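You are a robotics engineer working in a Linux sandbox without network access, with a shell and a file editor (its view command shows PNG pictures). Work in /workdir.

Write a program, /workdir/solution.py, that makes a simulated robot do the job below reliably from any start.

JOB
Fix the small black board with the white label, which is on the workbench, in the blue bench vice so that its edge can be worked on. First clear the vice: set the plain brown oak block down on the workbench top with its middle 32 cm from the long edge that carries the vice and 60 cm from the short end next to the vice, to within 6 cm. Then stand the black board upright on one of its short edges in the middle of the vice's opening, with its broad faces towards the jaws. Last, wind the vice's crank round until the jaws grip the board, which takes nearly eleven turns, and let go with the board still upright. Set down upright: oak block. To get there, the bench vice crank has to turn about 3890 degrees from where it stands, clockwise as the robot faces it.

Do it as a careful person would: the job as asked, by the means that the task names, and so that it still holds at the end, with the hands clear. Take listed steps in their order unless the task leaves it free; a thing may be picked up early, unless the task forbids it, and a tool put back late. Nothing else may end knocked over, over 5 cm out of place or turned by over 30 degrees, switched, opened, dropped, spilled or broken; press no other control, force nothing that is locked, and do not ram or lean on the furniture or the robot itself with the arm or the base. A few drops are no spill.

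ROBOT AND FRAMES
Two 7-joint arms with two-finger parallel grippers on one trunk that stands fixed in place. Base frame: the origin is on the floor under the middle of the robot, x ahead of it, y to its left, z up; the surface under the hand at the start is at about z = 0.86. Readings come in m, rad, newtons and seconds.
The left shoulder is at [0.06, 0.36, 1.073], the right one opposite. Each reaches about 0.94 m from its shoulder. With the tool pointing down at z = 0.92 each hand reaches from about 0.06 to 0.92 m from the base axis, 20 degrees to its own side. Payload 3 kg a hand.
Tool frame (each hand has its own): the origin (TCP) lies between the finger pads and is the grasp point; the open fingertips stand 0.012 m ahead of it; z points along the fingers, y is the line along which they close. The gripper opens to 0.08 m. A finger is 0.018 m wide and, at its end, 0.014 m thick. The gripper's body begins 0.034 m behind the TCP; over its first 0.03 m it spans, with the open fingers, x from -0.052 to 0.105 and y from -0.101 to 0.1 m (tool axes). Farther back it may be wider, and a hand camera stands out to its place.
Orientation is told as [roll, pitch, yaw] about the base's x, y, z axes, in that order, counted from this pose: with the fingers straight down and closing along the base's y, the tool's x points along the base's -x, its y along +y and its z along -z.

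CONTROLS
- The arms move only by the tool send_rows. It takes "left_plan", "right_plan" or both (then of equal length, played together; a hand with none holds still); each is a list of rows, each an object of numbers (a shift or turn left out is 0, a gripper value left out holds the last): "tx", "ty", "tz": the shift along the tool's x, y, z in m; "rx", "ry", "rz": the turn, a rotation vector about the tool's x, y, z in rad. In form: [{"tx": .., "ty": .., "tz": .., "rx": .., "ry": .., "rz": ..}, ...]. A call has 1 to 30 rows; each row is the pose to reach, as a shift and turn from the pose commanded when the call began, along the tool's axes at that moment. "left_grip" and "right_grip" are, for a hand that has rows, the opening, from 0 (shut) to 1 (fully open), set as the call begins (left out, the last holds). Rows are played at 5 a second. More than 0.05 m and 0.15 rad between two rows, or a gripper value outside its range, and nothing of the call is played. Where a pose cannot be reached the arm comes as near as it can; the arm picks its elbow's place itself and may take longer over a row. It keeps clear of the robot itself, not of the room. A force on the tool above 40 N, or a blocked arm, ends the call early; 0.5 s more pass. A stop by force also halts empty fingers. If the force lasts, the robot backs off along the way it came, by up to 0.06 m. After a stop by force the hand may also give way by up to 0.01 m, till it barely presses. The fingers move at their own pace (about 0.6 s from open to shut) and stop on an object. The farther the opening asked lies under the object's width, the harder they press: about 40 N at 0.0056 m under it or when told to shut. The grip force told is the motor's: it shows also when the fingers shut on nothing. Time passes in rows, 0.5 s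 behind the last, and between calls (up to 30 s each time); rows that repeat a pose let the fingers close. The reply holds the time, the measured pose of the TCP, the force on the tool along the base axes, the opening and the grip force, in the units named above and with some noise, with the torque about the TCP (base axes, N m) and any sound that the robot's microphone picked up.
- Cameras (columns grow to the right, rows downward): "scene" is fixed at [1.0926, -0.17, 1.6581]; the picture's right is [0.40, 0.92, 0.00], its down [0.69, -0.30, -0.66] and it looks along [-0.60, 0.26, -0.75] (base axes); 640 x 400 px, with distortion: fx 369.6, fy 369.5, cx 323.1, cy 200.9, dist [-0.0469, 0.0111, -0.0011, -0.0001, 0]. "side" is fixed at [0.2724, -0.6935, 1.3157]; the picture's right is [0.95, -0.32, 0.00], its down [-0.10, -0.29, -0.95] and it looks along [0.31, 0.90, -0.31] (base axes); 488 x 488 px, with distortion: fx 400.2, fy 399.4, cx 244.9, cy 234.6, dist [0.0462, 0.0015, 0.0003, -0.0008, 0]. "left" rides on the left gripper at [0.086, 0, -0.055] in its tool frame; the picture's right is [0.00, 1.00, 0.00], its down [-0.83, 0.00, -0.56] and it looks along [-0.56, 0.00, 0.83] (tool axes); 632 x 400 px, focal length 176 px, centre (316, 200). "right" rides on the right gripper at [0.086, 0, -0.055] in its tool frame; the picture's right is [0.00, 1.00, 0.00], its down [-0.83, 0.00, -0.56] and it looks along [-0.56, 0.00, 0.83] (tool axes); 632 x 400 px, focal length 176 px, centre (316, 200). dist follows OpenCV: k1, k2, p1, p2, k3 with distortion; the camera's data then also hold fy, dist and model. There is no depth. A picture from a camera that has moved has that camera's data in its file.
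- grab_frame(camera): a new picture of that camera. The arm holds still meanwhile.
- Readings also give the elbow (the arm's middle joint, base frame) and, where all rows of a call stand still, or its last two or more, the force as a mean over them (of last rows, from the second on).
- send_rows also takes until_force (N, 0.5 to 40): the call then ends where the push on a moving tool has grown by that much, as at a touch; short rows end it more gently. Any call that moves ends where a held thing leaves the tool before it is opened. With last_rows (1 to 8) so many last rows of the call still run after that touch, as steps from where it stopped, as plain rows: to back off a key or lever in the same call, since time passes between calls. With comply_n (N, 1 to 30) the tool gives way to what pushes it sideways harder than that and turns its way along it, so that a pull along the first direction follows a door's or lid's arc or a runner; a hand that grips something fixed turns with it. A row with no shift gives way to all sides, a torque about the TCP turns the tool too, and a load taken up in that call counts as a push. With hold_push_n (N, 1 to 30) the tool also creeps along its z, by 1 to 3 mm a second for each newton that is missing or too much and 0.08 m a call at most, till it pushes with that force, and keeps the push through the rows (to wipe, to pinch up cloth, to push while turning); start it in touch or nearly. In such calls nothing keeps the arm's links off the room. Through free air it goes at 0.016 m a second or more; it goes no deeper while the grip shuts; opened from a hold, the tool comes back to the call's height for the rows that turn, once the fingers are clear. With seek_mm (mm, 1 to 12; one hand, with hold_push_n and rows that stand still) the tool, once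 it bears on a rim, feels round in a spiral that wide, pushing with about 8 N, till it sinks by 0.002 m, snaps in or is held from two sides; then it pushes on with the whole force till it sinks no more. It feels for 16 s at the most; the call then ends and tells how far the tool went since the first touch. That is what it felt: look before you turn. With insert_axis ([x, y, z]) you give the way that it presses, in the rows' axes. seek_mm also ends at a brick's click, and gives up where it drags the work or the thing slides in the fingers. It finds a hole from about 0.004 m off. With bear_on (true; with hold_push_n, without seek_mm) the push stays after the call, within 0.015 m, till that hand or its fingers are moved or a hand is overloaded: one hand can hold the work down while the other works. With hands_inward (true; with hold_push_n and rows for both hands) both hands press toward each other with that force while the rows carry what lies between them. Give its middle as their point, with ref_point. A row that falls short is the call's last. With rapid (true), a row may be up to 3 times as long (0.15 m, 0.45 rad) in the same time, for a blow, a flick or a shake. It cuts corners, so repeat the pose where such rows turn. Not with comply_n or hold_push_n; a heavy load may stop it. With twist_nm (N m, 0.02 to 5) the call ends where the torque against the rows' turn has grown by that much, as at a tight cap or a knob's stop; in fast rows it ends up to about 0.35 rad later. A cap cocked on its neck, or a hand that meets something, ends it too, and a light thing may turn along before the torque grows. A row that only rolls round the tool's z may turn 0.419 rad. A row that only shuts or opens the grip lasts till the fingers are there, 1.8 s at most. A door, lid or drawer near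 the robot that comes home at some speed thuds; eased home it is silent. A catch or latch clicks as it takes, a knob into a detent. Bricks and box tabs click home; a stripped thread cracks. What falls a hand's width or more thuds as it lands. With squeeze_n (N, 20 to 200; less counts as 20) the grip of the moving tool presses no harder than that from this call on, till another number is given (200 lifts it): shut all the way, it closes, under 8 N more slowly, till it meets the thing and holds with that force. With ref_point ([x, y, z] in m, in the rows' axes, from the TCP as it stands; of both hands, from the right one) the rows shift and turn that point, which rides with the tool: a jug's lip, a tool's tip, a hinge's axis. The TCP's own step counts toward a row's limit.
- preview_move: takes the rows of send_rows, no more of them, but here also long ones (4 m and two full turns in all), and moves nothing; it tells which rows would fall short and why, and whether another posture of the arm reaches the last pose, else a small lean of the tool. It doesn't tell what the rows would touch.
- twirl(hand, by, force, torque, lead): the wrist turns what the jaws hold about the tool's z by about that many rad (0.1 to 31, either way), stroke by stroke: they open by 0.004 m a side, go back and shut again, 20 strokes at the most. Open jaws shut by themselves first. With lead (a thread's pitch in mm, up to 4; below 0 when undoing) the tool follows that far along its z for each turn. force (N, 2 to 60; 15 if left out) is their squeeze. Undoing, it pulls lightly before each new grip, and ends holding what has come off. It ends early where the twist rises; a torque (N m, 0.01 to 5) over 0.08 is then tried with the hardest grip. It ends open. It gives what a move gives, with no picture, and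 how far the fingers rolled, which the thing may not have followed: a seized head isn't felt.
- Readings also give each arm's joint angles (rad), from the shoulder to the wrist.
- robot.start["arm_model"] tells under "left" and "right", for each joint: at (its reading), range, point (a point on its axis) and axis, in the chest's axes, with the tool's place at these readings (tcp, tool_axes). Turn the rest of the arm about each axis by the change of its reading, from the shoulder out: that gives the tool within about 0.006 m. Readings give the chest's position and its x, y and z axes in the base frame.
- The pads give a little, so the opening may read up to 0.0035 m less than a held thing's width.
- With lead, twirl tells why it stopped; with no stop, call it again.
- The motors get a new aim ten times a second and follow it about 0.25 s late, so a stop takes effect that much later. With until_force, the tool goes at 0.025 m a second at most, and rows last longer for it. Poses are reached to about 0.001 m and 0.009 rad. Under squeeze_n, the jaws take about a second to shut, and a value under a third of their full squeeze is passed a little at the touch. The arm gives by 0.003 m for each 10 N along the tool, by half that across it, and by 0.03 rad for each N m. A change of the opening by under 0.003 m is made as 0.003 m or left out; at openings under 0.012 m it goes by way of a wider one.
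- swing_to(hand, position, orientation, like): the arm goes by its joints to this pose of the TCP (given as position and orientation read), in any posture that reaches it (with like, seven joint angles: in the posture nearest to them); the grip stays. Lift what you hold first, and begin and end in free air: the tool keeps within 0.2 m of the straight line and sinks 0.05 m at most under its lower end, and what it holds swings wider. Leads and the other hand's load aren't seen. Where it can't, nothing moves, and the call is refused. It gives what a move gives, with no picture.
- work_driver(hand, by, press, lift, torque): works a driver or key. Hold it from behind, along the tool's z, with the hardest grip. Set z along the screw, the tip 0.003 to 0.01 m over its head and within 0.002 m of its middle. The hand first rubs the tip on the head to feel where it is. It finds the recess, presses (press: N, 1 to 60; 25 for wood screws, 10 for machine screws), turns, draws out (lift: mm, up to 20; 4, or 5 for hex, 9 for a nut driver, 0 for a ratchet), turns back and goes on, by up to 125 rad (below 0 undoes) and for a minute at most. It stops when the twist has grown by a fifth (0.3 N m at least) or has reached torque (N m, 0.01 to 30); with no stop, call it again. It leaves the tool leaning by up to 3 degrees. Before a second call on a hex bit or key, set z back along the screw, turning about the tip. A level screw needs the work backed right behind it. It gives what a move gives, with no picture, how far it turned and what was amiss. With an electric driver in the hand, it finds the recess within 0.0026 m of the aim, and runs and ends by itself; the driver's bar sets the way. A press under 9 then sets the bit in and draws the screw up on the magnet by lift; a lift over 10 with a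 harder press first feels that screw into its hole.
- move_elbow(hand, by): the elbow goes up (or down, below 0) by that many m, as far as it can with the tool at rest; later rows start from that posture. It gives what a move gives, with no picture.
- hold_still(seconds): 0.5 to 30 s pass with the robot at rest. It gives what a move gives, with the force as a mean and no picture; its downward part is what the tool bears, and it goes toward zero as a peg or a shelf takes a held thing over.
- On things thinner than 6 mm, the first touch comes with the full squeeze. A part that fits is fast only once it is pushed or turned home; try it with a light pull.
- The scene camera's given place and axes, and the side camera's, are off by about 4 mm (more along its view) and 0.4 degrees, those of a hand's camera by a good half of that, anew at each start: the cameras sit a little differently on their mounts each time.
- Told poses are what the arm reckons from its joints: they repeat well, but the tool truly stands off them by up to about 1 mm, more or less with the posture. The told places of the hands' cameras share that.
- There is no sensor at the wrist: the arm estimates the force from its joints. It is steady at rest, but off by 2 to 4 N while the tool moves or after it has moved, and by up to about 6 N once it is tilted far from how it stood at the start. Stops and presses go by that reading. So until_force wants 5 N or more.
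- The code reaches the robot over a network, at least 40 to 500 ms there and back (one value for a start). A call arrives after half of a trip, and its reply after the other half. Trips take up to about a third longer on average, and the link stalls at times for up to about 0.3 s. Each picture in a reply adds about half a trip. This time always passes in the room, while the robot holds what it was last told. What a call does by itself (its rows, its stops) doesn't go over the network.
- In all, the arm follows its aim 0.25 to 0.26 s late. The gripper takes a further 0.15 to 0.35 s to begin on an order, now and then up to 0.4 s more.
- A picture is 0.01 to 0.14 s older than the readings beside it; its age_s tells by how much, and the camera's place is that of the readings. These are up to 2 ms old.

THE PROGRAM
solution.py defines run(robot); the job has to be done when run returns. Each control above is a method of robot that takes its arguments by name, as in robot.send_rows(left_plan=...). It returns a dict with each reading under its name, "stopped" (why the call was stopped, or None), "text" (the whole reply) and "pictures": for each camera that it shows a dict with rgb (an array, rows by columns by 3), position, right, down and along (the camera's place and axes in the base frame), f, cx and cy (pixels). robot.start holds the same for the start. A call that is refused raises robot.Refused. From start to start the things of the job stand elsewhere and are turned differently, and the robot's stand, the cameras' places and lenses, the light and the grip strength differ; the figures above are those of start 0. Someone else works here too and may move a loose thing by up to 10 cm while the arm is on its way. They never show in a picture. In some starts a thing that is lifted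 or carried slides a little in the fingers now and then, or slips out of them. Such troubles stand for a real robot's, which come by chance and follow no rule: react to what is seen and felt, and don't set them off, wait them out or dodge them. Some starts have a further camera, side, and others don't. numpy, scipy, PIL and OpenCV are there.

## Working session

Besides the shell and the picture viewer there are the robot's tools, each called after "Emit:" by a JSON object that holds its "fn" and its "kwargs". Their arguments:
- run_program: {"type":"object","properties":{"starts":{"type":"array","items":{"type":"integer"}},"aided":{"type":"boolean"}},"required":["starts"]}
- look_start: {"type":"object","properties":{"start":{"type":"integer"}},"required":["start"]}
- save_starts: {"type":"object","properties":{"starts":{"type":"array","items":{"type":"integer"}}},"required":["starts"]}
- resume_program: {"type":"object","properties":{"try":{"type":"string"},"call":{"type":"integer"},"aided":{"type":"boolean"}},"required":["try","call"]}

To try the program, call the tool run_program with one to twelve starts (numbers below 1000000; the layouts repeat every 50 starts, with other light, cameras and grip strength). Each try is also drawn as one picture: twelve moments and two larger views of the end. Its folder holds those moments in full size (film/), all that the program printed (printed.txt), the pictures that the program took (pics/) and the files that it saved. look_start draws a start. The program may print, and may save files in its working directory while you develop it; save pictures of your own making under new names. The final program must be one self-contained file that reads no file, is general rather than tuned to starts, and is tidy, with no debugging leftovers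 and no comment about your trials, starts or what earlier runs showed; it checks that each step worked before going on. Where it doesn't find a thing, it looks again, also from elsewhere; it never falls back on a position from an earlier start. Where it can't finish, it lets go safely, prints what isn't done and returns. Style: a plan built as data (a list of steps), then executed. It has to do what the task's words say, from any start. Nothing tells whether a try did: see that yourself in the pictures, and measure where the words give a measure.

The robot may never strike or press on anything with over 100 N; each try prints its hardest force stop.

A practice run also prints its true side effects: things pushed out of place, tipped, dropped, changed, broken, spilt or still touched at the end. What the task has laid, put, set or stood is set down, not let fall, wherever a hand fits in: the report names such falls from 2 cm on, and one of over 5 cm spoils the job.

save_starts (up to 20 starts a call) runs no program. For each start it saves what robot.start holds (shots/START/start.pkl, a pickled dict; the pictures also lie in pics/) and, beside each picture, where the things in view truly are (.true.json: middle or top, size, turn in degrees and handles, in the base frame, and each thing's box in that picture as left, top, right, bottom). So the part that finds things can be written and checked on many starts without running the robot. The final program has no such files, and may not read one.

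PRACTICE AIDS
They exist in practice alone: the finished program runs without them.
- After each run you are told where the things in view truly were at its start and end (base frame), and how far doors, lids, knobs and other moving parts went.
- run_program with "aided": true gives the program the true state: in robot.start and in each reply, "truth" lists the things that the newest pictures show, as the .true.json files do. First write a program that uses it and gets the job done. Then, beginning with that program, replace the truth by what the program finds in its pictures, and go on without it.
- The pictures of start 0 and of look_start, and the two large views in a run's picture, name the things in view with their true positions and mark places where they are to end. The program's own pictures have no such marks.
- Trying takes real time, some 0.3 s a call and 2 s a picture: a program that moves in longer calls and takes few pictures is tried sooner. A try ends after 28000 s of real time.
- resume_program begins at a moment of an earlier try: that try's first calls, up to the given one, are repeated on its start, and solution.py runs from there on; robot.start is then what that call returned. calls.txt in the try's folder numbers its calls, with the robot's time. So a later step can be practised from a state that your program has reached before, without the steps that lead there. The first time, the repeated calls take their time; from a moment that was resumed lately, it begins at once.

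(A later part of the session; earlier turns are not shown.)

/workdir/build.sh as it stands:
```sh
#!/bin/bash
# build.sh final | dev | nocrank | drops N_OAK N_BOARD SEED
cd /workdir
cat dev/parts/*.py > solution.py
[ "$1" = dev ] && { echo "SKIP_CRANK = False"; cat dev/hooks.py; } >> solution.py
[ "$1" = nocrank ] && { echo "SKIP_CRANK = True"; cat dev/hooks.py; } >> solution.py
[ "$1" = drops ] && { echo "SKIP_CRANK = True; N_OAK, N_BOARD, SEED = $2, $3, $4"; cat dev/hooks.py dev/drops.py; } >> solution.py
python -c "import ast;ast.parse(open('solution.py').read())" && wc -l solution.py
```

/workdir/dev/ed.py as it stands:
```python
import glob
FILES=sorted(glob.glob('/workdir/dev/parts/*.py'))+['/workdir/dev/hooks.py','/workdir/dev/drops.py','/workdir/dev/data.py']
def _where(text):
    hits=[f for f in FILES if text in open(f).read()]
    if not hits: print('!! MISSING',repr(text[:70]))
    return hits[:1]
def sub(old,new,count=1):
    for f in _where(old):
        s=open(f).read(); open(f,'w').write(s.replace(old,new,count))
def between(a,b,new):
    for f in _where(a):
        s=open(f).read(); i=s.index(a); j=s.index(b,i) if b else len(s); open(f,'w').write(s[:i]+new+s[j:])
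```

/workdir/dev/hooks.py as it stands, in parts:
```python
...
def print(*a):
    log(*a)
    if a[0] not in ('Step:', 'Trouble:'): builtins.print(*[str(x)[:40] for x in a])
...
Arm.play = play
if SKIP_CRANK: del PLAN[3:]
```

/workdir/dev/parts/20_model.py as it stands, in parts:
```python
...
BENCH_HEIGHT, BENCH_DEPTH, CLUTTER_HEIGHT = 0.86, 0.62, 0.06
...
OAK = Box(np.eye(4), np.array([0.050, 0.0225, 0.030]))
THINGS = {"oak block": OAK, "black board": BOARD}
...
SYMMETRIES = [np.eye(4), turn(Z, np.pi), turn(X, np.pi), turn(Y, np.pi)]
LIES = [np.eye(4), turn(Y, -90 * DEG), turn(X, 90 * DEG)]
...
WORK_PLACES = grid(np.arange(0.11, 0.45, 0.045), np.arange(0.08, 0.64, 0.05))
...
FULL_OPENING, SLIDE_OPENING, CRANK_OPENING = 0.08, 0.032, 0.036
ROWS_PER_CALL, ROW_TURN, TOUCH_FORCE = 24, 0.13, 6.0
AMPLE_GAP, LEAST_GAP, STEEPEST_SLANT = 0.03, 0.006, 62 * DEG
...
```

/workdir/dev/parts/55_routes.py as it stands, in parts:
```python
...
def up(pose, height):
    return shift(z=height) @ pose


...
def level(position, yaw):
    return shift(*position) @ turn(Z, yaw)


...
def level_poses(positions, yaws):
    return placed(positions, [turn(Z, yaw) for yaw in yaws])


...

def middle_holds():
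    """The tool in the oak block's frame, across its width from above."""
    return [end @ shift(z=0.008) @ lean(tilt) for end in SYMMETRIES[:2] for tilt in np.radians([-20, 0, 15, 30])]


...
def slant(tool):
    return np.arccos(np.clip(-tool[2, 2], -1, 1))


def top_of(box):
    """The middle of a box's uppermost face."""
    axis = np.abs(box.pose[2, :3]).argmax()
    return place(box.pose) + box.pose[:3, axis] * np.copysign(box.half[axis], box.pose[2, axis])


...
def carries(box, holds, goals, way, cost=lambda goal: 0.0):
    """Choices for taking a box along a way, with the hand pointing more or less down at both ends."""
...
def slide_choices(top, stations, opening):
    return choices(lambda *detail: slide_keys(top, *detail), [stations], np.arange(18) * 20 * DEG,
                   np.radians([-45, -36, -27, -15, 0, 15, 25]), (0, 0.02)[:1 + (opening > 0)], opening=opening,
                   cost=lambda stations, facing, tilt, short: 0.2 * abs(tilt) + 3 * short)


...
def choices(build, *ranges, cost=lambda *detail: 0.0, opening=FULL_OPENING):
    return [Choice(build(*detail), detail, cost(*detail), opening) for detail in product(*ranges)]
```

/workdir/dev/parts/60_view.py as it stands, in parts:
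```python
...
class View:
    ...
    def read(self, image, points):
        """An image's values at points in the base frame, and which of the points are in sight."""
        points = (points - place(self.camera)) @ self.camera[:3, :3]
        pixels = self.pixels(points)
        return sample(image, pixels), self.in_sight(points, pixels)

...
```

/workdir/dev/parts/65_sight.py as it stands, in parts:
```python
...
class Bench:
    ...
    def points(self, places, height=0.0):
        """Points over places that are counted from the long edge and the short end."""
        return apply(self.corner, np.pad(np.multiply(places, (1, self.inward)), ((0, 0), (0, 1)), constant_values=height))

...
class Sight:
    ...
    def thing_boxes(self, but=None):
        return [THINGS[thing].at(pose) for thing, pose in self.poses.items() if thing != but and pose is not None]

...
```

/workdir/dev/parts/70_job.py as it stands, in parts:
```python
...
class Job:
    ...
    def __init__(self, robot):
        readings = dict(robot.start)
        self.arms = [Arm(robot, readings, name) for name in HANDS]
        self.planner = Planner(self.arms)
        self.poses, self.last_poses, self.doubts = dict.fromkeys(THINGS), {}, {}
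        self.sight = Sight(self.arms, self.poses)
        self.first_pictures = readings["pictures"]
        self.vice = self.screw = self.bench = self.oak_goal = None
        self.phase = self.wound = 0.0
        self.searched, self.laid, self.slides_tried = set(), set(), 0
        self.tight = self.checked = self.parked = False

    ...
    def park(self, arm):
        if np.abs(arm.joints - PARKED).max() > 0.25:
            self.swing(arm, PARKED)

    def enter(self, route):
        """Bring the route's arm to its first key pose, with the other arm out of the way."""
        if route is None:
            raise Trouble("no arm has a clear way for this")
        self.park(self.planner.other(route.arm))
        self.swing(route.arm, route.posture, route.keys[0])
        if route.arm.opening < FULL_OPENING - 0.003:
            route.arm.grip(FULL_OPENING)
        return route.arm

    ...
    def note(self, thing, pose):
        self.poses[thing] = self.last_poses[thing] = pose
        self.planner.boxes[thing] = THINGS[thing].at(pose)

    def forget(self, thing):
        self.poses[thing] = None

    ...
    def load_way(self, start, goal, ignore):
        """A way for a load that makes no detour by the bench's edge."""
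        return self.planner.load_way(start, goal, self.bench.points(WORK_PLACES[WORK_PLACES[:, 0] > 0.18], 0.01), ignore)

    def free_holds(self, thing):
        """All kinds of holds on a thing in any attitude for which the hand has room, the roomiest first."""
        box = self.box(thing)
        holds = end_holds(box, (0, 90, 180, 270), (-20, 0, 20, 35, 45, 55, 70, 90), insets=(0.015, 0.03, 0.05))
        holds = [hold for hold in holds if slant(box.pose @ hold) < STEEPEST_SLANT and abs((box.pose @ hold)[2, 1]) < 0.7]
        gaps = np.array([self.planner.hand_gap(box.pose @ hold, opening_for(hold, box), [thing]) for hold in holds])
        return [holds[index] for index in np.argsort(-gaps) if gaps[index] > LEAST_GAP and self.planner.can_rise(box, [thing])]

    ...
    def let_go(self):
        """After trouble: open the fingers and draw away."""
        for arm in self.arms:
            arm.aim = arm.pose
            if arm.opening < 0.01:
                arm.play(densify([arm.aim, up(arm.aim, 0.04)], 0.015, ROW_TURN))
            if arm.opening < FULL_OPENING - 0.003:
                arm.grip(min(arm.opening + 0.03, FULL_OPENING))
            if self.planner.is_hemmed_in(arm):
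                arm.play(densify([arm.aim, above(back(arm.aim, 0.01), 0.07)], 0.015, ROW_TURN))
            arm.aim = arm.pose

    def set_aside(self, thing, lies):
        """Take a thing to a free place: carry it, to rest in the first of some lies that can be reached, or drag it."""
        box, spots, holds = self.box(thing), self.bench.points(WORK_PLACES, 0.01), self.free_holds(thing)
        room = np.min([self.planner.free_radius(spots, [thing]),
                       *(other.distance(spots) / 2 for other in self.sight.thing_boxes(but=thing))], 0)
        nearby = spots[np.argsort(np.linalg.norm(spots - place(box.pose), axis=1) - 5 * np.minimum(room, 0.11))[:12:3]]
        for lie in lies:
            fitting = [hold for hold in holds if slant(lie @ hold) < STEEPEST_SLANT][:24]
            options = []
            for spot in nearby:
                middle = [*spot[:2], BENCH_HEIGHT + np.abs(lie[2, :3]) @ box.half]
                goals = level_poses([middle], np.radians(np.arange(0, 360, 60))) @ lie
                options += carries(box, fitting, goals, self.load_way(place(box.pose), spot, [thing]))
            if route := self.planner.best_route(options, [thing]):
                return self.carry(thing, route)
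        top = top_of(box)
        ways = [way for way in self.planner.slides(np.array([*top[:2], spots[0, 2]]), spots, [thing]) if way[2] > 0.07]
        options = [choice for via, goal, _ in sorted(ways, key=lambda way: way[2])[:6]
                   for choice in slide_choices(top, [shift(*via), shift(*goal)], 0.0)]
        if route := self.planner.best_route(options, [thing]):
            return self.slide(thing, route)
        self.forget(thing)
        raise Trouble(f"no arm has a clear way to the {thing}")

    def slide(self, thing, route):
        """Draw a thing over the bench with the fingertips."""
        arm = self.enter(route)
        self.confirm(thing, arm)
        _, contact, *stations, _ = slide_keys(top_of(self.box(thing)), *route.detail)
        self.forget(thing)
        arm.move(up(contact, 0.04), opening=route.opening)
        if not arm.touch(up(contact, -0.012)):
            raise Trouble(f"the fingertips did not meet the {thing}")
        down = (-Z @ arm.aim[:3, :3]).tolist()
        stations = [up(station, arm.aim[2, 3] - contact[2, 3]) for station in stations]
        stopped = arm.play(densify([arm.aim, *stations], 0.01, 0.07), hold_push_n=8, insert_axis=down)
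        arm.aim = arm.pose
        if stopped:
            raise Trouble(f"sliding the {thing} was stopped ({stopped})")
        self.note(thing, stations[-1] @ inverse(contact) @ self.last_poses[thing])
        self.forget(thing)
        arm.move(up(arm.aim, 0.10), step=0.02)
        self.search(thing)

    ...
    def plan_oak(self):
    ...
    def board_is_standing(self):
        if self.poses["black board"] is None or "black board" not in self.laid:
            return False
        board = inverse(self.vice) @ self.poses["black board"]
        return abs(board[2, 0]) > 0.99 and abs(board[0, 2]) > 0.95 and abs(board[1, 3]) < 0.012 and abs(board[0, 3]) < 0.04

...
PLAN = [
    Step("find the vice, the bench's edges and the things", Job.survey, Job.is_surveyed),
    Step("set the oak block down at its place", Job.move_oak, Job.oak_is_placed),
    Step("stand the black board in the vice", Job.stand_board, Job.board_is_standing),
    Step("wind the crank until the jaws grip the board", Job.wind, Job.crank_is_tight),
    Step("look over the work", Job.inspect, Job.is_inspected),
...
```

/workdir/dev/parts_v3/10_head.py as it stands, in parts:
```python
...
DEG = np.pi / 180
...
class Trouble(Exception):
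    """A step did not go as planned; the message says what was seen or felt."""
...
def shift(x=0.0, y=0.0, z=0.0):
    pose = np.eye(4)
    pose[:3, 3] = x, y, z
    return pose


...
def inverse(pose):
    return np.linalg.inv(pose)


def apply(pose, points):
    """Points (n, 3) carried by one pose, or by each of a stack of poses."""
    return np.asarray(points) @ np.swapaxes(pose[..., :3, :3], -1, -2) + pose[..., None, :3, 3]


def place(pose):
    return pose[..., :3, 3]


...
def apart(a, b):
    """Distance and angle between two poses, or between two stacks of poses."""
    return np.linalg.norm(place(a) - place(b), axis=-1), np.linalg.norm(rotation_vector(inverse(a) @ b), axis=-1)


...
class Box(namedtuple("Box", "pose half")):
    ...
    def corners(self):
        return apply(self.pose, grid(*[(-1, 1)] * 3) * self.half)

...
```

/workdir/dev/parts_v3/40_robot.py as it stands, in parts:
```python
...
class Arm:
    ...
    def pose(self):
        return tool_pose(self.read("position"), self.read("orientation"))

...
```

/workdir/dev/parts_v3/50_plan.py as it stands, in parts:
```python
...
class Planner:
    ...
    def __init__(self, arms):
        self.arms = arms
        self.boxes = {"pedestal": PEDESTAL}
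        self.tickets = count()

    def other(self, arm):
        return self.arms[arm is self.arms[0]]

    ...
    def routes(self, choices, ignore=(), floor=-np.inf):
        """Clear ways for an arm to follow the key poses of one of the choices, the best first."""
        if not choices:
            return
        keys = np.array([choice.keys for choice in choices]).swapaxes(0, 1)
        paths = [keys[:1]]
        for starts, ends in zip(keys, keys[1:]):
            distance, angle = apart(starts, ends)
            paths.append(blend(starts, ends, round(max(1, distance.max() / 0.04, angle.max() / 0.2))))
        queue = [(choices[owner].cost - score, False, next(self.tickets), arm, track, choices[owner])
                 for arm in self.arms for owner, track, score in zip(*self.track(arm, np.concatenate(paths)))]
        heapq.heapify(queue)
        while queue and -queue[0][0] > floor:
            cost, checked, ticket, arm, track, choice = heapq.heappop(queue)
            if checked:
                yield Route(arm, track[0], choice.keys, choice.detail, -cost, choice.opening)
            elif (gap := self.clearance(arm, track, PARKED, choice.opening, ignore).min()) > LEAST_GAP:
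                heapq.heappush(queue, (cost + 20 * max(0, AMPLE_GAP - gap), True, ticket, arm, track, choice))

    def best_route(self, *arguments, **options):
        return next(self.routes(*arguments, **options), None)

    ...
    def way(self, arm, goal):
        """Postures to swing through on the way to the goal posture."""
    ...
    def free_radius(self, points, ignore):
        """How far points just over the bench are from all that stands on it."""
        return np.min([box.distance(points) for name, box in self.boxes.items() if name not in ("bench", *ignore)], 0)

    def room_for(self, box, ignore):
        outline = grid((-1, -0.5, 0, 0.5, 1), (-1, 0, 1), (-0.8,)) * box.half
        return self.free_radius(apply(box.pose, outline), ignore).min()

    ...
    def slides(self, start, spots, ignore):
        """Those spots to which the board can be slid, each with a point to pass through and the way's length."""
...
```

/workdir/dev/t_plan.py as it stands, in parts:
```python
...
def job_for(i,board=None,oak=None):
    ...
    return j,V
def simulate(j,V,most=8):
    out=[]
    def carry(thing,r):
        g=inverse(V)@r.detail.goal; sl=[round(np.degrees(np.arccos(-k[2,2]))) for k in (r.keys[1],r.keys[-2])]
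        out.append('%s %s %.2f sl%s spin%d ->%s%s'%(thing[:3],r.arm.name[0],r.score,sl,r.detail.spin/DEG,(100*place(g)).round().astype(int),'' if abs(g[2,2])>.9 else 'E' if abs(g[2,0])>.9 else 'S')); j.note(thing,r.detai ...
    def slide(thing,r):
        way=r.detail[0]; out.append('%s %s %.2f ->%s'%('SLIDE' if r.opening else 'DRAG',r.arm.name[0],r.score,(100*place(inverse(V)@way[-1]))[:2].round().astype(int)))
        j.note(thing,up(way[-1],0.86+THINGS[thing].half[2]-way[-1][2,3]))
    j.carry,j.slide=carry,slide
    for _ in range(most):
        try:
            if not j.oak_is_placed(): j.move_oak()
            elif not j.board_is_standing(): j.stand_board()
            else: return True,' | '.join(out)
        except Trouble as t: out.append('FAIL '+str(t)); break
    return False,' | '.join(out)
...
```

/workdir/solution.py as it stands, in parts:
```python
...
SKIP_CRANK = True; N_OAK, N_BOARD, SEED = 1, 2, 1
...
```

```bash
cd /workdir && cat > /tmp/e.py <<'E'
import sys; sys.path.insert(0,'dev')
from ed import *
sub('''        holds = [hold for hold in holds if slant(box.pose @ hold) < STEEPEST_SLANT and abs((box.pose @ hold)[2, 1]) < 0.7]
''','''        holds = [hold for hold in holds if slant(box.pose @ hold) < STEEPEST_SLANT and abs((box.pose @ hold)[2, 1]) < 0.7
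                 and apply(inverse(hold), THINGS[thing].corners())[:, 2].min() > -FINGER_LENGTH]
''')
sub("ROWS_PER_CALL, ROW_TURN, TOUCH_FORCE = 24, 0.13, 6.0","FINGER_LENGTH, ROWS_PER_CALL, ROW_TURN, TOUCH_FORCE = 0.030, 24, 0.13, 6.0")
sub('''        self.tickets = count()
''','''        self.tickets, self.failed_keys = count(), []
''')
sub('''        queue = [(choices[owner].cost - score, False''','''        costs = np.array([choice.cost for choice in choices], float)
        for failed in self.failed_keys:
            distance, angle = apart(keys[1], failed)
            costs += 0.3 * ((distance < 0.008) & (angle < 8 * DEG))
        queue = [(costs[owner] - score, False''')
sub('''        self.park(self.planner.other(route.arm))
''','''        self.route = route
        self.park(self.planner.other(route.arm))
''')
sub("self.vice = self.screw = self.bench = self.oak_goal = None","self.vice = self.screw = self.bench = self.oak_goal = self.route = None")
sub('''        """After trouble: open the fingers and draw away."""
''','''        """After trouble: open the fingers, draw away, and prefer another route next time."""
        if self.route:
            self.planner.failed_keys.append(self.route.keys[1])
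''')
between("    def set_aside(self","    def slide(self",'''    def set_aside(self, thing, lies):
        """Take a thing to a free place: carry it, to rest in the first of some lies that can be reached, or drag it."""
        box, spots, holds = self.box(thing), self.bench.points(WORK_PLACES, 0.01), self.free_holds(thing)
        room = np.min([self.planner.free_radius(spots, [thing]),
                       *(other.distance(spots) / 2 for other in self.sight.thing_boxes(but=thing))], 0)
        nearby = spots[np.argsort(np.linalg.norm(spots - place(box.pose), axis=1) - 5 * np.minimum(room, 0.11))[:12:3]]
        for lie in lies:
            fitting, options = [hold for hold in holds if slant(lie @ hold) < STEEPEST_SLANT][:24], []
            for spot in nearby:
                middle = [*spot[:2], BENCH_HEIGHT + np.abs(lie[2, :3]) @ box.half]
                goals = level_poses([middle], np.radians(np.arange(0, 360, 60))) @ lie
                options += carries(box, fitting, goals, self.load_way(place(box.pose), spot, [thing]), facing_away)
            if route := self.planner.best_route(options, [thing]):
                return self.carry(thing, route)
        self.drag(thing, spots)

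    def drag(self, thing, spots):
        """Draw a thing that the fingers cannot get round towards the middle of the work places."""
        top = top_of(self.box(thing))
        ways = [way for way in self.planner.slides(np.array([*top[:2], spots[0, 2]]), spots, [thing]) if way[2] > 0.07]
        ways.sort(key=lambda way: way[2] + 1.5 * np.linalg.norm(way[1] - spots.mean(0)))
        options = [choice for via, goal, _ in ways[:12] for choice in slide_choices(top, [shift(*via), shift(*goal)], 0.0)]
        if route := self.planner.best_route(options, [thing]):
            return self.slide(thing, route)
        self.forget(thing)
        raise Trouble(f"no arm has a clear way to the {thing}")

''')
sub('''def middle_holds():''','''def facing_away(pose):
    """How far a box's top points away from the robot, which makes it hard to get at from that side."""
    return pose[:2, 2] @ pose[:2, 3]


def middle_holds():''')
sub("if SKIP_CRANK: del PLAN[3:]",'''if SKIP_CRANK: del PLAN[3:]
_run = run
def run(robot):
    try: _run(robot)
    except SystemError: builtins.print('CAP')''')
E
python /tmp/e.py; ./build.sh dev
python - <<'E'
import re
s=open('/workdir/dev/t_plan.py').read()
s=s.replace("j.note(thing,r.detail.goal)\n","j.note(thing,r.detail.goal); j.laid.add(thing)\n")
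s=s.replace("j.note(thing,up(way[-1],0.86+THINGS[thing].half[2]-way[-1][2,3]))","""P=j.poses[thing]
        if r.opening or abs(P[2,:3]).max()<0.98 or P[2,3]>0.92: j.note(thing,up(way[-1],0.86+THINGS[thing].half[2]-way[-1][2,3]))
        else: j.note(thing,shift(*(place(way[-1])-place(P))*(1,1,0))@P)""")
s=s.replace("def simulate(j,V,most=8):","def simulate(j,V,most=8,only_oak=False):").replace("            elif not j.board_is_standing()","            elif not only_oak and not j.board_is_standing()")
open('/workdir/dev/t_plan.py','w').write(s)
E
cat > dev/t_fall.py <<'E'
import sys; sys.path.insert(0,'/workdir/dev')
from t_plan import *
seed,n=int(sys.argv[1]),int(sys.argv[2]); rng=np.random.default_rng(seed)
L={'side':LIES[2],'side2':LIES[2]@SYMMETRIES[2],'down':SYMMETRIES[2],'end':LIES[1],'up':LIES[0]}
while n:
    i=int(rng.integers(40)); name=rng.choice(list(L),p=[.25,.25,.25,.1,.15]); lie=L[name]
    x,y=rng.uniform(-0.05,0.36),rng.uniform(-0.48,0.1)
    j,V=job_for(i,oak=level((x,y,np.abs(lie[2,:3])@OAK.half),rng.uniform(0,6.3))@lie)
    if j.planner.room_for(j.box('oak block'),['oak block'])<0.002 or j.planner.free_radius(place(j.poses['oak block'])[None],['oak block'])[0]<0.02: continue
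    n-=1; t=time.time(); ok,txt=simulate(j,V,6,True)
    print('OK  ' if ok else 'FAIL',i,name,'(%.2f,%.2f)'%(x,y),txt.count('|')+1,'%.0fs'%(time.time()-t),'' if ok and txt.count('|')<3 else txt,flush=True)
E
export OMP_NUM_THREADS=1 OPENBLAS_NUM_THREADS=1; (timeout 550 python dev/t_fall.py 1 22 > /tmp/f1.txt 2>&1 & timeout 550 python dev/t_fall.py 2 22 > /tmp/f2.txt 2>&1; wait); cat /tmp/f1.txt /tmp/f2.txt | cut -c1-260
```

```text
1701 solution.py
OK   20 side2 (0.29,-0.24) 3 16s 
OK   3 end (0.17,-0.29) 2 17s 
OK   1 side2 (0.14,-0.40) 2 13s 
OK   36 side2 (0.26,-0.32) 3 9s 
OK   8 up (0.34,-0.06) 2 42s 
FAIL 36 side (0.35,-0.18) 1 3s FAIL no arm has a clear way to the oak block
FAIL 11 down (0.27,-0.12) 6 23s DRAG l 0.16 ->[ 20 -15] | DRAG l 0.18 ->[ 11 -20] | DRAG r 0.25 ->[ 16 -30] | oak r -0.29 sl[45, 45] spin-91 ->[ 24 -35   5]E | oak r 0.79 sl[20, 20] spin60 ->[ 29 -45   5]E | oak r -0.42 sl[55, 35] spin240 ->[ 20 -40   3]
OK   17 down (0.14,-0.44) 2 9s 
OK   1 up (0.19,-0.33) 1 16s 
OK   23 down (0.26,-0.39) 2 5s 
OK   20 down (0.27,-0.37) 3 16s 
OK   14 side (0.30,0.02) 4 11s DRAG r -0.04 ->[34 -5] | DRAG r 0.14 ->[ 24 -10] | oak r 0.33 sl[35, 55] spin-1 ->[ 24 -10   5]E | oak r -0.00 sl[35, 55] spin45 ->[ 23 -42   3]
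OK   7 side2 (0.06,-0.48) 2 4s 
OK   10 end (0.07,-0.36) 1 10s 
OK   28 end (0.35,-0.39) 3 12s 
OK   13 side2 (0.19,-0.47) 2 5s 
OK   35 up (0.29,0.03) 1 8s 
OK   9 end (0.02,-0.26) 1 12s 
OK   1 side (0.11,-0.48) 2 12s 
OK   29 end (0.09,-0.16) 1 10s 
OK   30 side (0.06,-0.44) 2 12s 
OK   39 end (0.24,-0.41) 2 15s 
OK   33 side2 (0.28,-0.43) 3 16s 
OK   10 down (0.03,-0.45) 2 13s 
OK   8 down (0.01,-0.23) 3 15s 
FAIL 26 side2 (0.21,0.08) 6 26s DRAG l 0.12 ->[29 10] | DRAG l 0.16 ->[24 -5] | DRAG l 0.14 ->[24  5] | DRAG l 0.14 ->[24 -5] | DRAG l 0.14 ->[24  5] | DRAG l 0.14 ->[24 -5]
FAIL 15 side (0.09,-0.18) 6 34s oak r 0.43 sl[35, 55] spin-66 ->[ 11 -40   5]E | oak r 0.96 sl[0, 0] spin0 ->[ 11 -40   5]E | oak r 0.96 sl[0, 0] spin0 ->[ 11 -40   5]E | oak r 0.96 sl[0, 0] spin0 ->[ 11 -40   5]E | oak r 0.96 sl[0, 0] spin0 ->[ 11 -40   5]E |
OK   22 side (-0.01,-0.36) 2 4s 
OK   27 down (0.30,-0.11) 4 13s DRAG l 0.15 ->[ 24 -20] | DRAG l 0.19 ->[ 16 -25] | oak r 0.29 sl[45, 45] spin-26 ->[ 16 -40   5]E | oak r 0.04 sl[45, 45] spin-30 ->[ 23 -42   3]
OK   23 down (0.30,-0.23) 3 11s 
OK   20 down (0.29,-0.19) 3 15s 
OK   25 down (0.04,-0.42) 2 5s 
OK   17 up (0.19,-0.04) 1 9s 
OK   15 side (0.02,-0.37) 2 5s 
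OK   6 side (0.29,-0.42) 3 16s 
OK   32 down (0.20,-0.19) 2 14s 
OK   30 side (0.23,-0.16) 3 17s 
OK   31 up (0.27,-0.47) 3 29s 
OK   11 side (0.29,-0.42) 4 13s DRAG r 0.19 ->[ 24 -35] | DRAG r 0.20 ->[ 16 -30] | oak r 0.36 sl[35, 55] spin-110 ->[ 16 -20   5]E | oak r -0.01 sl[45, 45] spin-89 ->[ 23 -42   3]
OK   20 side2 (0.08,-0.45) 2 13s 
OK   39 side2 (0.16,-0.48) 3 15s 
OK   38 end (-0.02,-0.37) 1 5s 
FAIL 22 down (0.32,0.02) 6 26s DRAG l 0.14 ->[29 -5] | DRAG l 0.15 ->[ 24 -20] | DRAG r 0.15 ->[ 16 -20] | oak l -0.95 sl[35, 55] spin-166 ->[ 20 -20   5]E | oak l 0.62 sl[20, 20] spin-59 ->[ 29 -10   5]E | oak l 0.75 sl[20, 20] spin-59 ->[24  0  5]E
OK   10 up (0.20,-0.43) 1 13s 
```

```bash
cd /workdir && cat > /tmp/d.py <<'E'
import sys; sys.path.insert(0,'/workdir/dev')
from t_plan import *
for i in (15,24):
  for xy in ((0.11,-0.40),(0.2,-0.25),(0.29,-0.35),(0.11,-0.22)):
    out=[]
    for yaw in range(0,360,45):
        j,V=job_for(i,board=level((0.3,0.08,0.008),0),oak=level((*xy,0.05),yaw*DEG)@LIES[1])
        r=j.plan_oak(); out.append('%+.1f:%s'%(facing_away(j.poses['oak block']),'%s%.2f'%(r.arm.name[0],r.score) if r else '-'))
    print(i,xy,place(j.poses['oak block'])[:2],*out,flush=True)
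j,V=job_for(15,oak=level((.11,-.4,0.05),0)@LIES[1]); print(place(inverse(V)@j.poses['black board']))
H=[h for h in j.free_holds('oak block') if slant(h) < STEEPEST_SLANT and abs(h[2, 1]) < 0.3]; print(len(H),[(round(slant(h)/DEG),place(h)*1000) for h in H])
E
time python /tmp/d.py
```

```text
15 (0.11, -0.4) [ 0.4  -0.59] -0.7:- -0.4:r-0.34 +0.1:r-0.04 +0.6:r0.03 +0.7:r0.04 +0.4:r0.07 -0.1:r0.10 -0.6:r-0.09
15 (0.2, -0.25) [ 0.57 -0.54] -0.8:r-0.07 -0.6:r-0.18 -0.0:r0.10 +0.5:r0.06 +0.8:r0.03 +0.6:r0.05 +0.0:r0.09 -0.5:r0.07
15 (0.29, -0.35) [ 0.57 -0.68] -0.9:r-0.28 -0.6:r0.06 +0.1:r0.10 +0.7:r-0.03 +0.9:r-0.43 +0.6:r-0.35 -0.1:r0.10 -0.7:r0.06
15 (0.11, -0.22) [ 0.53 -0.46] -0.7:r-0.03 -0.5:r-0.21 -0.1:r0.09 +0.5:r0.06 +0.7:r0.03 +0.5:r0.06 +0.1:r-0.15 -0.5:r-0.21
24 (0.11, -0.4) [ 0.4  -0.59] -0.7:- -0.4:r-0.34 +0.1:r-0.04 +0.6:r0.03 +0.7:r0.04 +0.4:r0.07 -0.1:r0.10 -0.6:r-0.09
24 (0.2, -0.25) [ 0.57 -0.54] -0.8:r-0.07 -0.6:r-0.18 -0.0:r0.10 +0.5:r0.07 +0.8:r0.03 +0.6:r0.05 +0.0:r0.10 -0.5:r0.07
24 (0.29, -0.35) [ 0.57 -0.68] -0.9:r-0.28 -0.6:r0.06 +0.1:r0.10 +0.7:r-0.03 +0.9:r-0.43 +0.6:r-0.35 -0.1:r0.10 -0.7:r0.06
24 (0.11, -0.22) [ 0.53 -0.46] -0.7:r-0.03 -0.5:r-0.21 -0.1:r0.10 +0.5:r0.07 +0.7:r0.03 +0.5:r0.06 +0.1:r-0.16 -0.5:r-0.21
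[ 0.22 -0.14  0.01]
10 [(55, array([35.,  0., 18.])), (45, array([35.,  0., 18.])), (55, array([35.,  0., 18.])), (35, array([35.,  0., 18.])), (45, array([20.,  0., 18.])), (35, array([20.,  0., 18.])), (45, array([35.,  0., 18.])), (45, array([20.,  0., 18.])), (35, array([35.,  0., 18.])), (35, array([20.,  0., 18.]))]
real	4m31.416s
user	4m30.456s
sys	0m1.068s
```

```bash
cd /workdir; ls; wc -l dev/parts/*.py; cat dev/parts/10_head.py dev/parts/20_model.py
```

```text
build.sh
common.py
dev
lg.sh
pics
runs
shots
solution.py
start0
v
  135 dev/parts/10_head.py
   78 dev/parts/20_model.py
   68 dev/parts/30_kin.py
   82 dev/parts/40_robot.py
  165 dev/parts/50_plan.py
  146 dev/parts/55_routes.py
  182 dev/parts/60_view.py
  213 dev/parts/65_sight.py
  532 dev/parts/70_job.py
 1601 total
"""Clear a bench vice, stand the black board in it and wind it shut.

Poses are 4 x 4 matrices in the robot's base frame, lengths are metres and angles radians.
The vice's frame lies on the bench top under the middle of the open jaws: x runs along the
screw away from the crank and z points up. The frame of a loose thing lies in its middle,
with x along its length.
"""
import heapq
from collections import defaultdict, namedtuple
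from contextlib import suppress
from itertools import chain, count, product

import cv2
import numpy as np
from scipy import ndimage
from scipy.spatial.transform import Rotation

DEG = np.pi / 180
X, Y, Z = np.eye(3)
HANDS = ("left", "right")


class Trouble(Exception):
    """A step did not go as planned; the message says what was seen or felt."""


# ---------------------------------------------------------------- geometry

def shift(x=0.0, y=0.0, z=0.0):
    pose = np.eye(4)
    pose[:3, 3] = x, y, z
    return pose


def turn(axis, angle=1.0):
    pose = np.eye(4)
    pose[:3, :3] = Rotation.from_rotvec(np.multiply(axis, angle)).as_matrix()
    return pose


def lean(tilt):
    """The tool with its camera towards -x and its fingers down, leaning towards +x by tilt."""
    return turn(Y, np.pi - tilt)


def inverse(pose):
    return np.linalg.inv(pose)


def apply(pose, points):
    """Points (n, 3) carried by one pose, or by each of a stack of poses."""
    return np.asarray(points) @ np.swapaxes(pose[..., :3, :3], -1, -2) + pose[..., None, :3, 3]


def place(pose):
    return pose[..., :3, 3]


def heading(direction):
    return np.arctan2(direction[1], direction[0])


def wrap(angle):
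    return (angle + np.pi) % (2 * np.pi) - np.pi


def tool_angles(pose):
    """The tool's roll, pitch and yaw as the robot tells them."""
    return Rotation.from_matrix((pose @ lean(0))[:3, :3]).as_euler("xyz")


def tool_pose(position, angles):
    return shift(*position) @ turn(Rotation.from_euler("xyz", angles).as_rotvec()) @ lean(0)


def rotation_vector(pose):
    return Rotation.from_matrix(pose[..., :3, :3]).as_rotvec()


def apart(a, b):
    """Distance and angle between two poses, or between two stacks of poses."""
    return np.linalg.norm(place(a) - place(b), axis=-1), np.linalg.norm(rotation_vector(inverse(a) @ b), axis=-1)


def blend(a, b, number):
    """So many poses on the straight way from a (left out) to b."""
    twist = rotation_vector(inverse(a) @ b)
    poses = np.array([a] * number)
    for pose, part in zip(poses, np.arange(1, number + 1) / number):
        pose[..., :3, :3] = a[..., :3, :3] @ Rotation.from_rotvec(part * twist).as_matrix()
        pose[..., :3, 3] += part * (place(b) - place(a))
    return poses


def densify(keys, step, twist):
    """The way through the key poses, without the first, in steps no longer than given."""
    legs = []
    for a, b in zip(keys, keys[1:]):
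        distance, angle = apart(a, b)
        legs.append(blend(a, b, int(max(1, np.ceil(distance / step), np.ceil(angle / twist)))))
    return np.concatenate(legs)


def grid(*axes):
    return np.array(list(product(*axes)), float)


def ball_gaps(centres, radii, other_centres, other_radii):
    """The least gap between two sets of balls, for each of a stack of such sets."""
    distances = np.linalg.norm(centres[:, :, None] - other_centres[:, None], axis=-1)
    return (distances - radii[:, None] - other_radii).min((1, 2))


class Box(namedtuple("Box", "pose half")):
    """A box given by the pose of its middle and its half sizes."""

    @classmethod
    def spanning(cls, x, y, z):
        low, high = np.transpose([x, y, z])
        return cls(shift(*(low + high) / 2), (high - low) / 2)

    def at(self, pose):
        return self._replace(pose=pose @ self.pose)

    def grown(self, margin):
        return self._replace(half=self.half + margin)

    def corners(self):
        return apply(self.pose, grid(*[(-1, 1)] * 3) * self.half)

    def distance(self, points):
        beyond = np.abs((points - place(self.pose)) @ self.pose[:3, :3]) - self.half
        return np.linalg.norm(np.maximum(beyond, 0), axis=-1) + np.minimum(beyond.max(-1), 0)


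# ---------------------------------------------------------------- the job's figures

OAK_FROM_EDGE, OAK_FROM_END, OAK_TOLERANCE = 0.32, 0.60, 0.045
WIND_ANGLE, STROKE, TIGHTENING_FORCE = 3890 * DEG, 60 * DEG, 28.0
MOST_ACTIONS, MOST_SETBACKS = 60, 3

# ---------------------------------------------------------------- the things

BENCH_HEIGHT, BENCH_DEPTH, CLUTTER_HEIGHT = 0.86, 0.62, 0.06
BOARD = Box(np.eye(4), np.array([0.050, 0.035, 0.008]))
OAK = Box(np.eye(4), np.array([0.050, 0.0225, 0.030]))
THINGS = {"oak block": OAK, "black board": BOARD}
LOAD_RADIUS, GRAIN_DARKNESS = 0.077, 0.005

# The half turns that leave a box looking the same, and its ways to rest: on its base, its end and its side.
SYMMETRIES = [np.eye(4), turn(Z, np.pi), turn(X, np.pi), turn(Y, np.pi)]
LIES = [np.eye(4), turn(Y, -90 * DEG), turn(X, 90 * DEG)]

VICE = {
    "foot": Box.spanning((-0.040, 0.135), (-0.079, 0.079), (0.0, 0.012)),
    "body": Box.spanning((-0.021, 0.129), (-0.034, 0.034), (0.012, 0.064)),
    "fixed jaw": Box.spanning((0.046, 0.072), (-0.058, 0.058), (0.069, 0.120)),
    "fixed liner": Box.spanning((0.0405, 0.046), (-0.058, 0.058), (0.080, 0.120)),
    "anvil": Box.spanning((0.074, 0.120), (-0.028, 0.028), (0.065, 0.105)),
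    "moving jaw": Box.spanning((-0.073, -0.045), (-0.057, 0.057), (0.074, 0.120)),
    "moving liner": Box.spanning((-0.045, -0.0405), (-0.058, 0.058), (0.080, 0.120)),
    "nut": Box.spanning((-0.078, -0.045), (-0.031, 0.031), (0.020, 0.070)),
    "slide": Box.spanning((-0.112, 0.041), (-0.024, 0.024), (0.055, 0.070)),
    "end plate": Box.spanning((-0.128, -0.112), (-0.029, 0.029), (0.014, 0.072)),
}
BLUE_PARTS = ("foot", "fixed jaw", "anvil", "moving jaw", "end plate")
MOVING_PARTS = ("moving jaw", "moving liner", "nut")
SLIDE_TOP, JAW_TOP, HALF_OPENING, SCREW_LEAD = 0.070, 0.120, 0.0405, 0.006

# The crank's frame lies on the screw's axis, under the middle of the open jaws, and turns with it.
CRANK_HEIGHT, CRANK_RADIUS, CRANK_GRIP_X, HANDLE_WIDTH = 0.040, 0.070, -0.191, 0.020
CRANK = {
    "crank bar": Box.spanning((-0.148, -0.141), (-0.080, 0.009), (-0.006, 0.006)),
    "crank handle": Box.spanning((-0.214, -0.150), (-0.080, -0.060), (-0.010, 0.010)),
}
CRANK_SWEEP = Box.spanning((-0.156, -0.131), (-0.082, 0.082), (-0.042, 0.122))

# Places on the bench, counted from its long edge and from its short end.
SEARCH_PLACES = [(0.29, 0.43), (0.32, 0.18), (0.29, 0.65), (0.10, 0.48), (0.07, 0.10)]
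SEARCH_RADIUS = 0.36
WORK_PLACES = grid(np.arange(0.11, 0.45, 0.045), np.arange(0.08, 0.64, 0.05))

# ---------------------------------------------------------------- the robot

FULL_OPENING, SLIDE_OPENING, CRANK_OPENING = 0.08, 0.032, 0.036
FINGER_LENGTH, ROWS_PER_CALL, ROW_TURN, TOUCH_FORCE = 0.030, 24, 0.13, 6.0
AMPLE_GAP, LEAST_GAP, STEEPEST_SLANT = 0.03, 0.006, 62 * DEG
HOME = np.array([0.0, -0.3, 0.0, 2.1, 0.0, 1.3, 0.0])
PARKED = np.array([-1.1, -0.3, 0.0, 2.1, 0.0, 1.3, -0.8])
PEDESTAL = Box.spanning((-0.20, 0.17), (-0.50, 0.50), (0.0, 0.745))
BASE_BALLS, INNER_BALLS = 5, 10

# In the tool's frame: the camera and a line of sight clear of the fingers, the hand's body, the
# open pads, and balls (x, y, z, radius) that cover the hand, its camera and the last link.
HAND_CAMERA, CLEAR_SIGHT = np.array([0.086, 0, -0.055]), np.array([-0.407, 0, 0.914])
PALM = Box.spanning((-0.05, 0.03), (-0.11, 0.11), (-0.10, -0.034))
PADS = [Box.spanning(x, sorted(np.multiply(side, y)), z) for side in (-1, 1)
        for x, y, z in (((-0.009, 0.0075), (0.040, 0.0497), (-0.0046, 0.0109)),
                        ((-0.0025, 0.0035), (0.0377, 0.040), (0.001, 0.008)))]
HAND_BALLS = np.array(
    [(0, y, z, r) for y in (-0.08, -0.04, 0, 0.04, 0.08) for z, r in ((-0.056, 0.026), (-0.098, 0.032))]
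    + [(-0.036, y, -0.064, 0.023) for y in (-0.012, 0.012)]
    + [(0.094, y, -0.068, 0.021) for y in (-0.010, 0.010)]
    + [(0.055, 0, -0.086, 0.014), (0, 0, -0.145, 0.05), (0, 0, -0.2, 0.052), (0, 0, -0.245, 0.05)]
    + [(0, y, -0.128, 0.034) for y in (-0.065, 0.065)])

# From where a hand's camera looks at a point: distance, side (against the vice's x) and the tool's slant.
VIEWPOINTS = [(0.34, 0.0, -15 * DEG), (0.27, 60 * DEG, 5 * DEG), (0.27, -60 * DEG, 5 * DEG)]

# How well an outline has to fit a picture, and what its hidden part counts for.
SURE_FIT, FAIR_FIT, LEAST_FIT, HIDDEN_FIT = 0.62, 0.48, 0.4, 0.3
```

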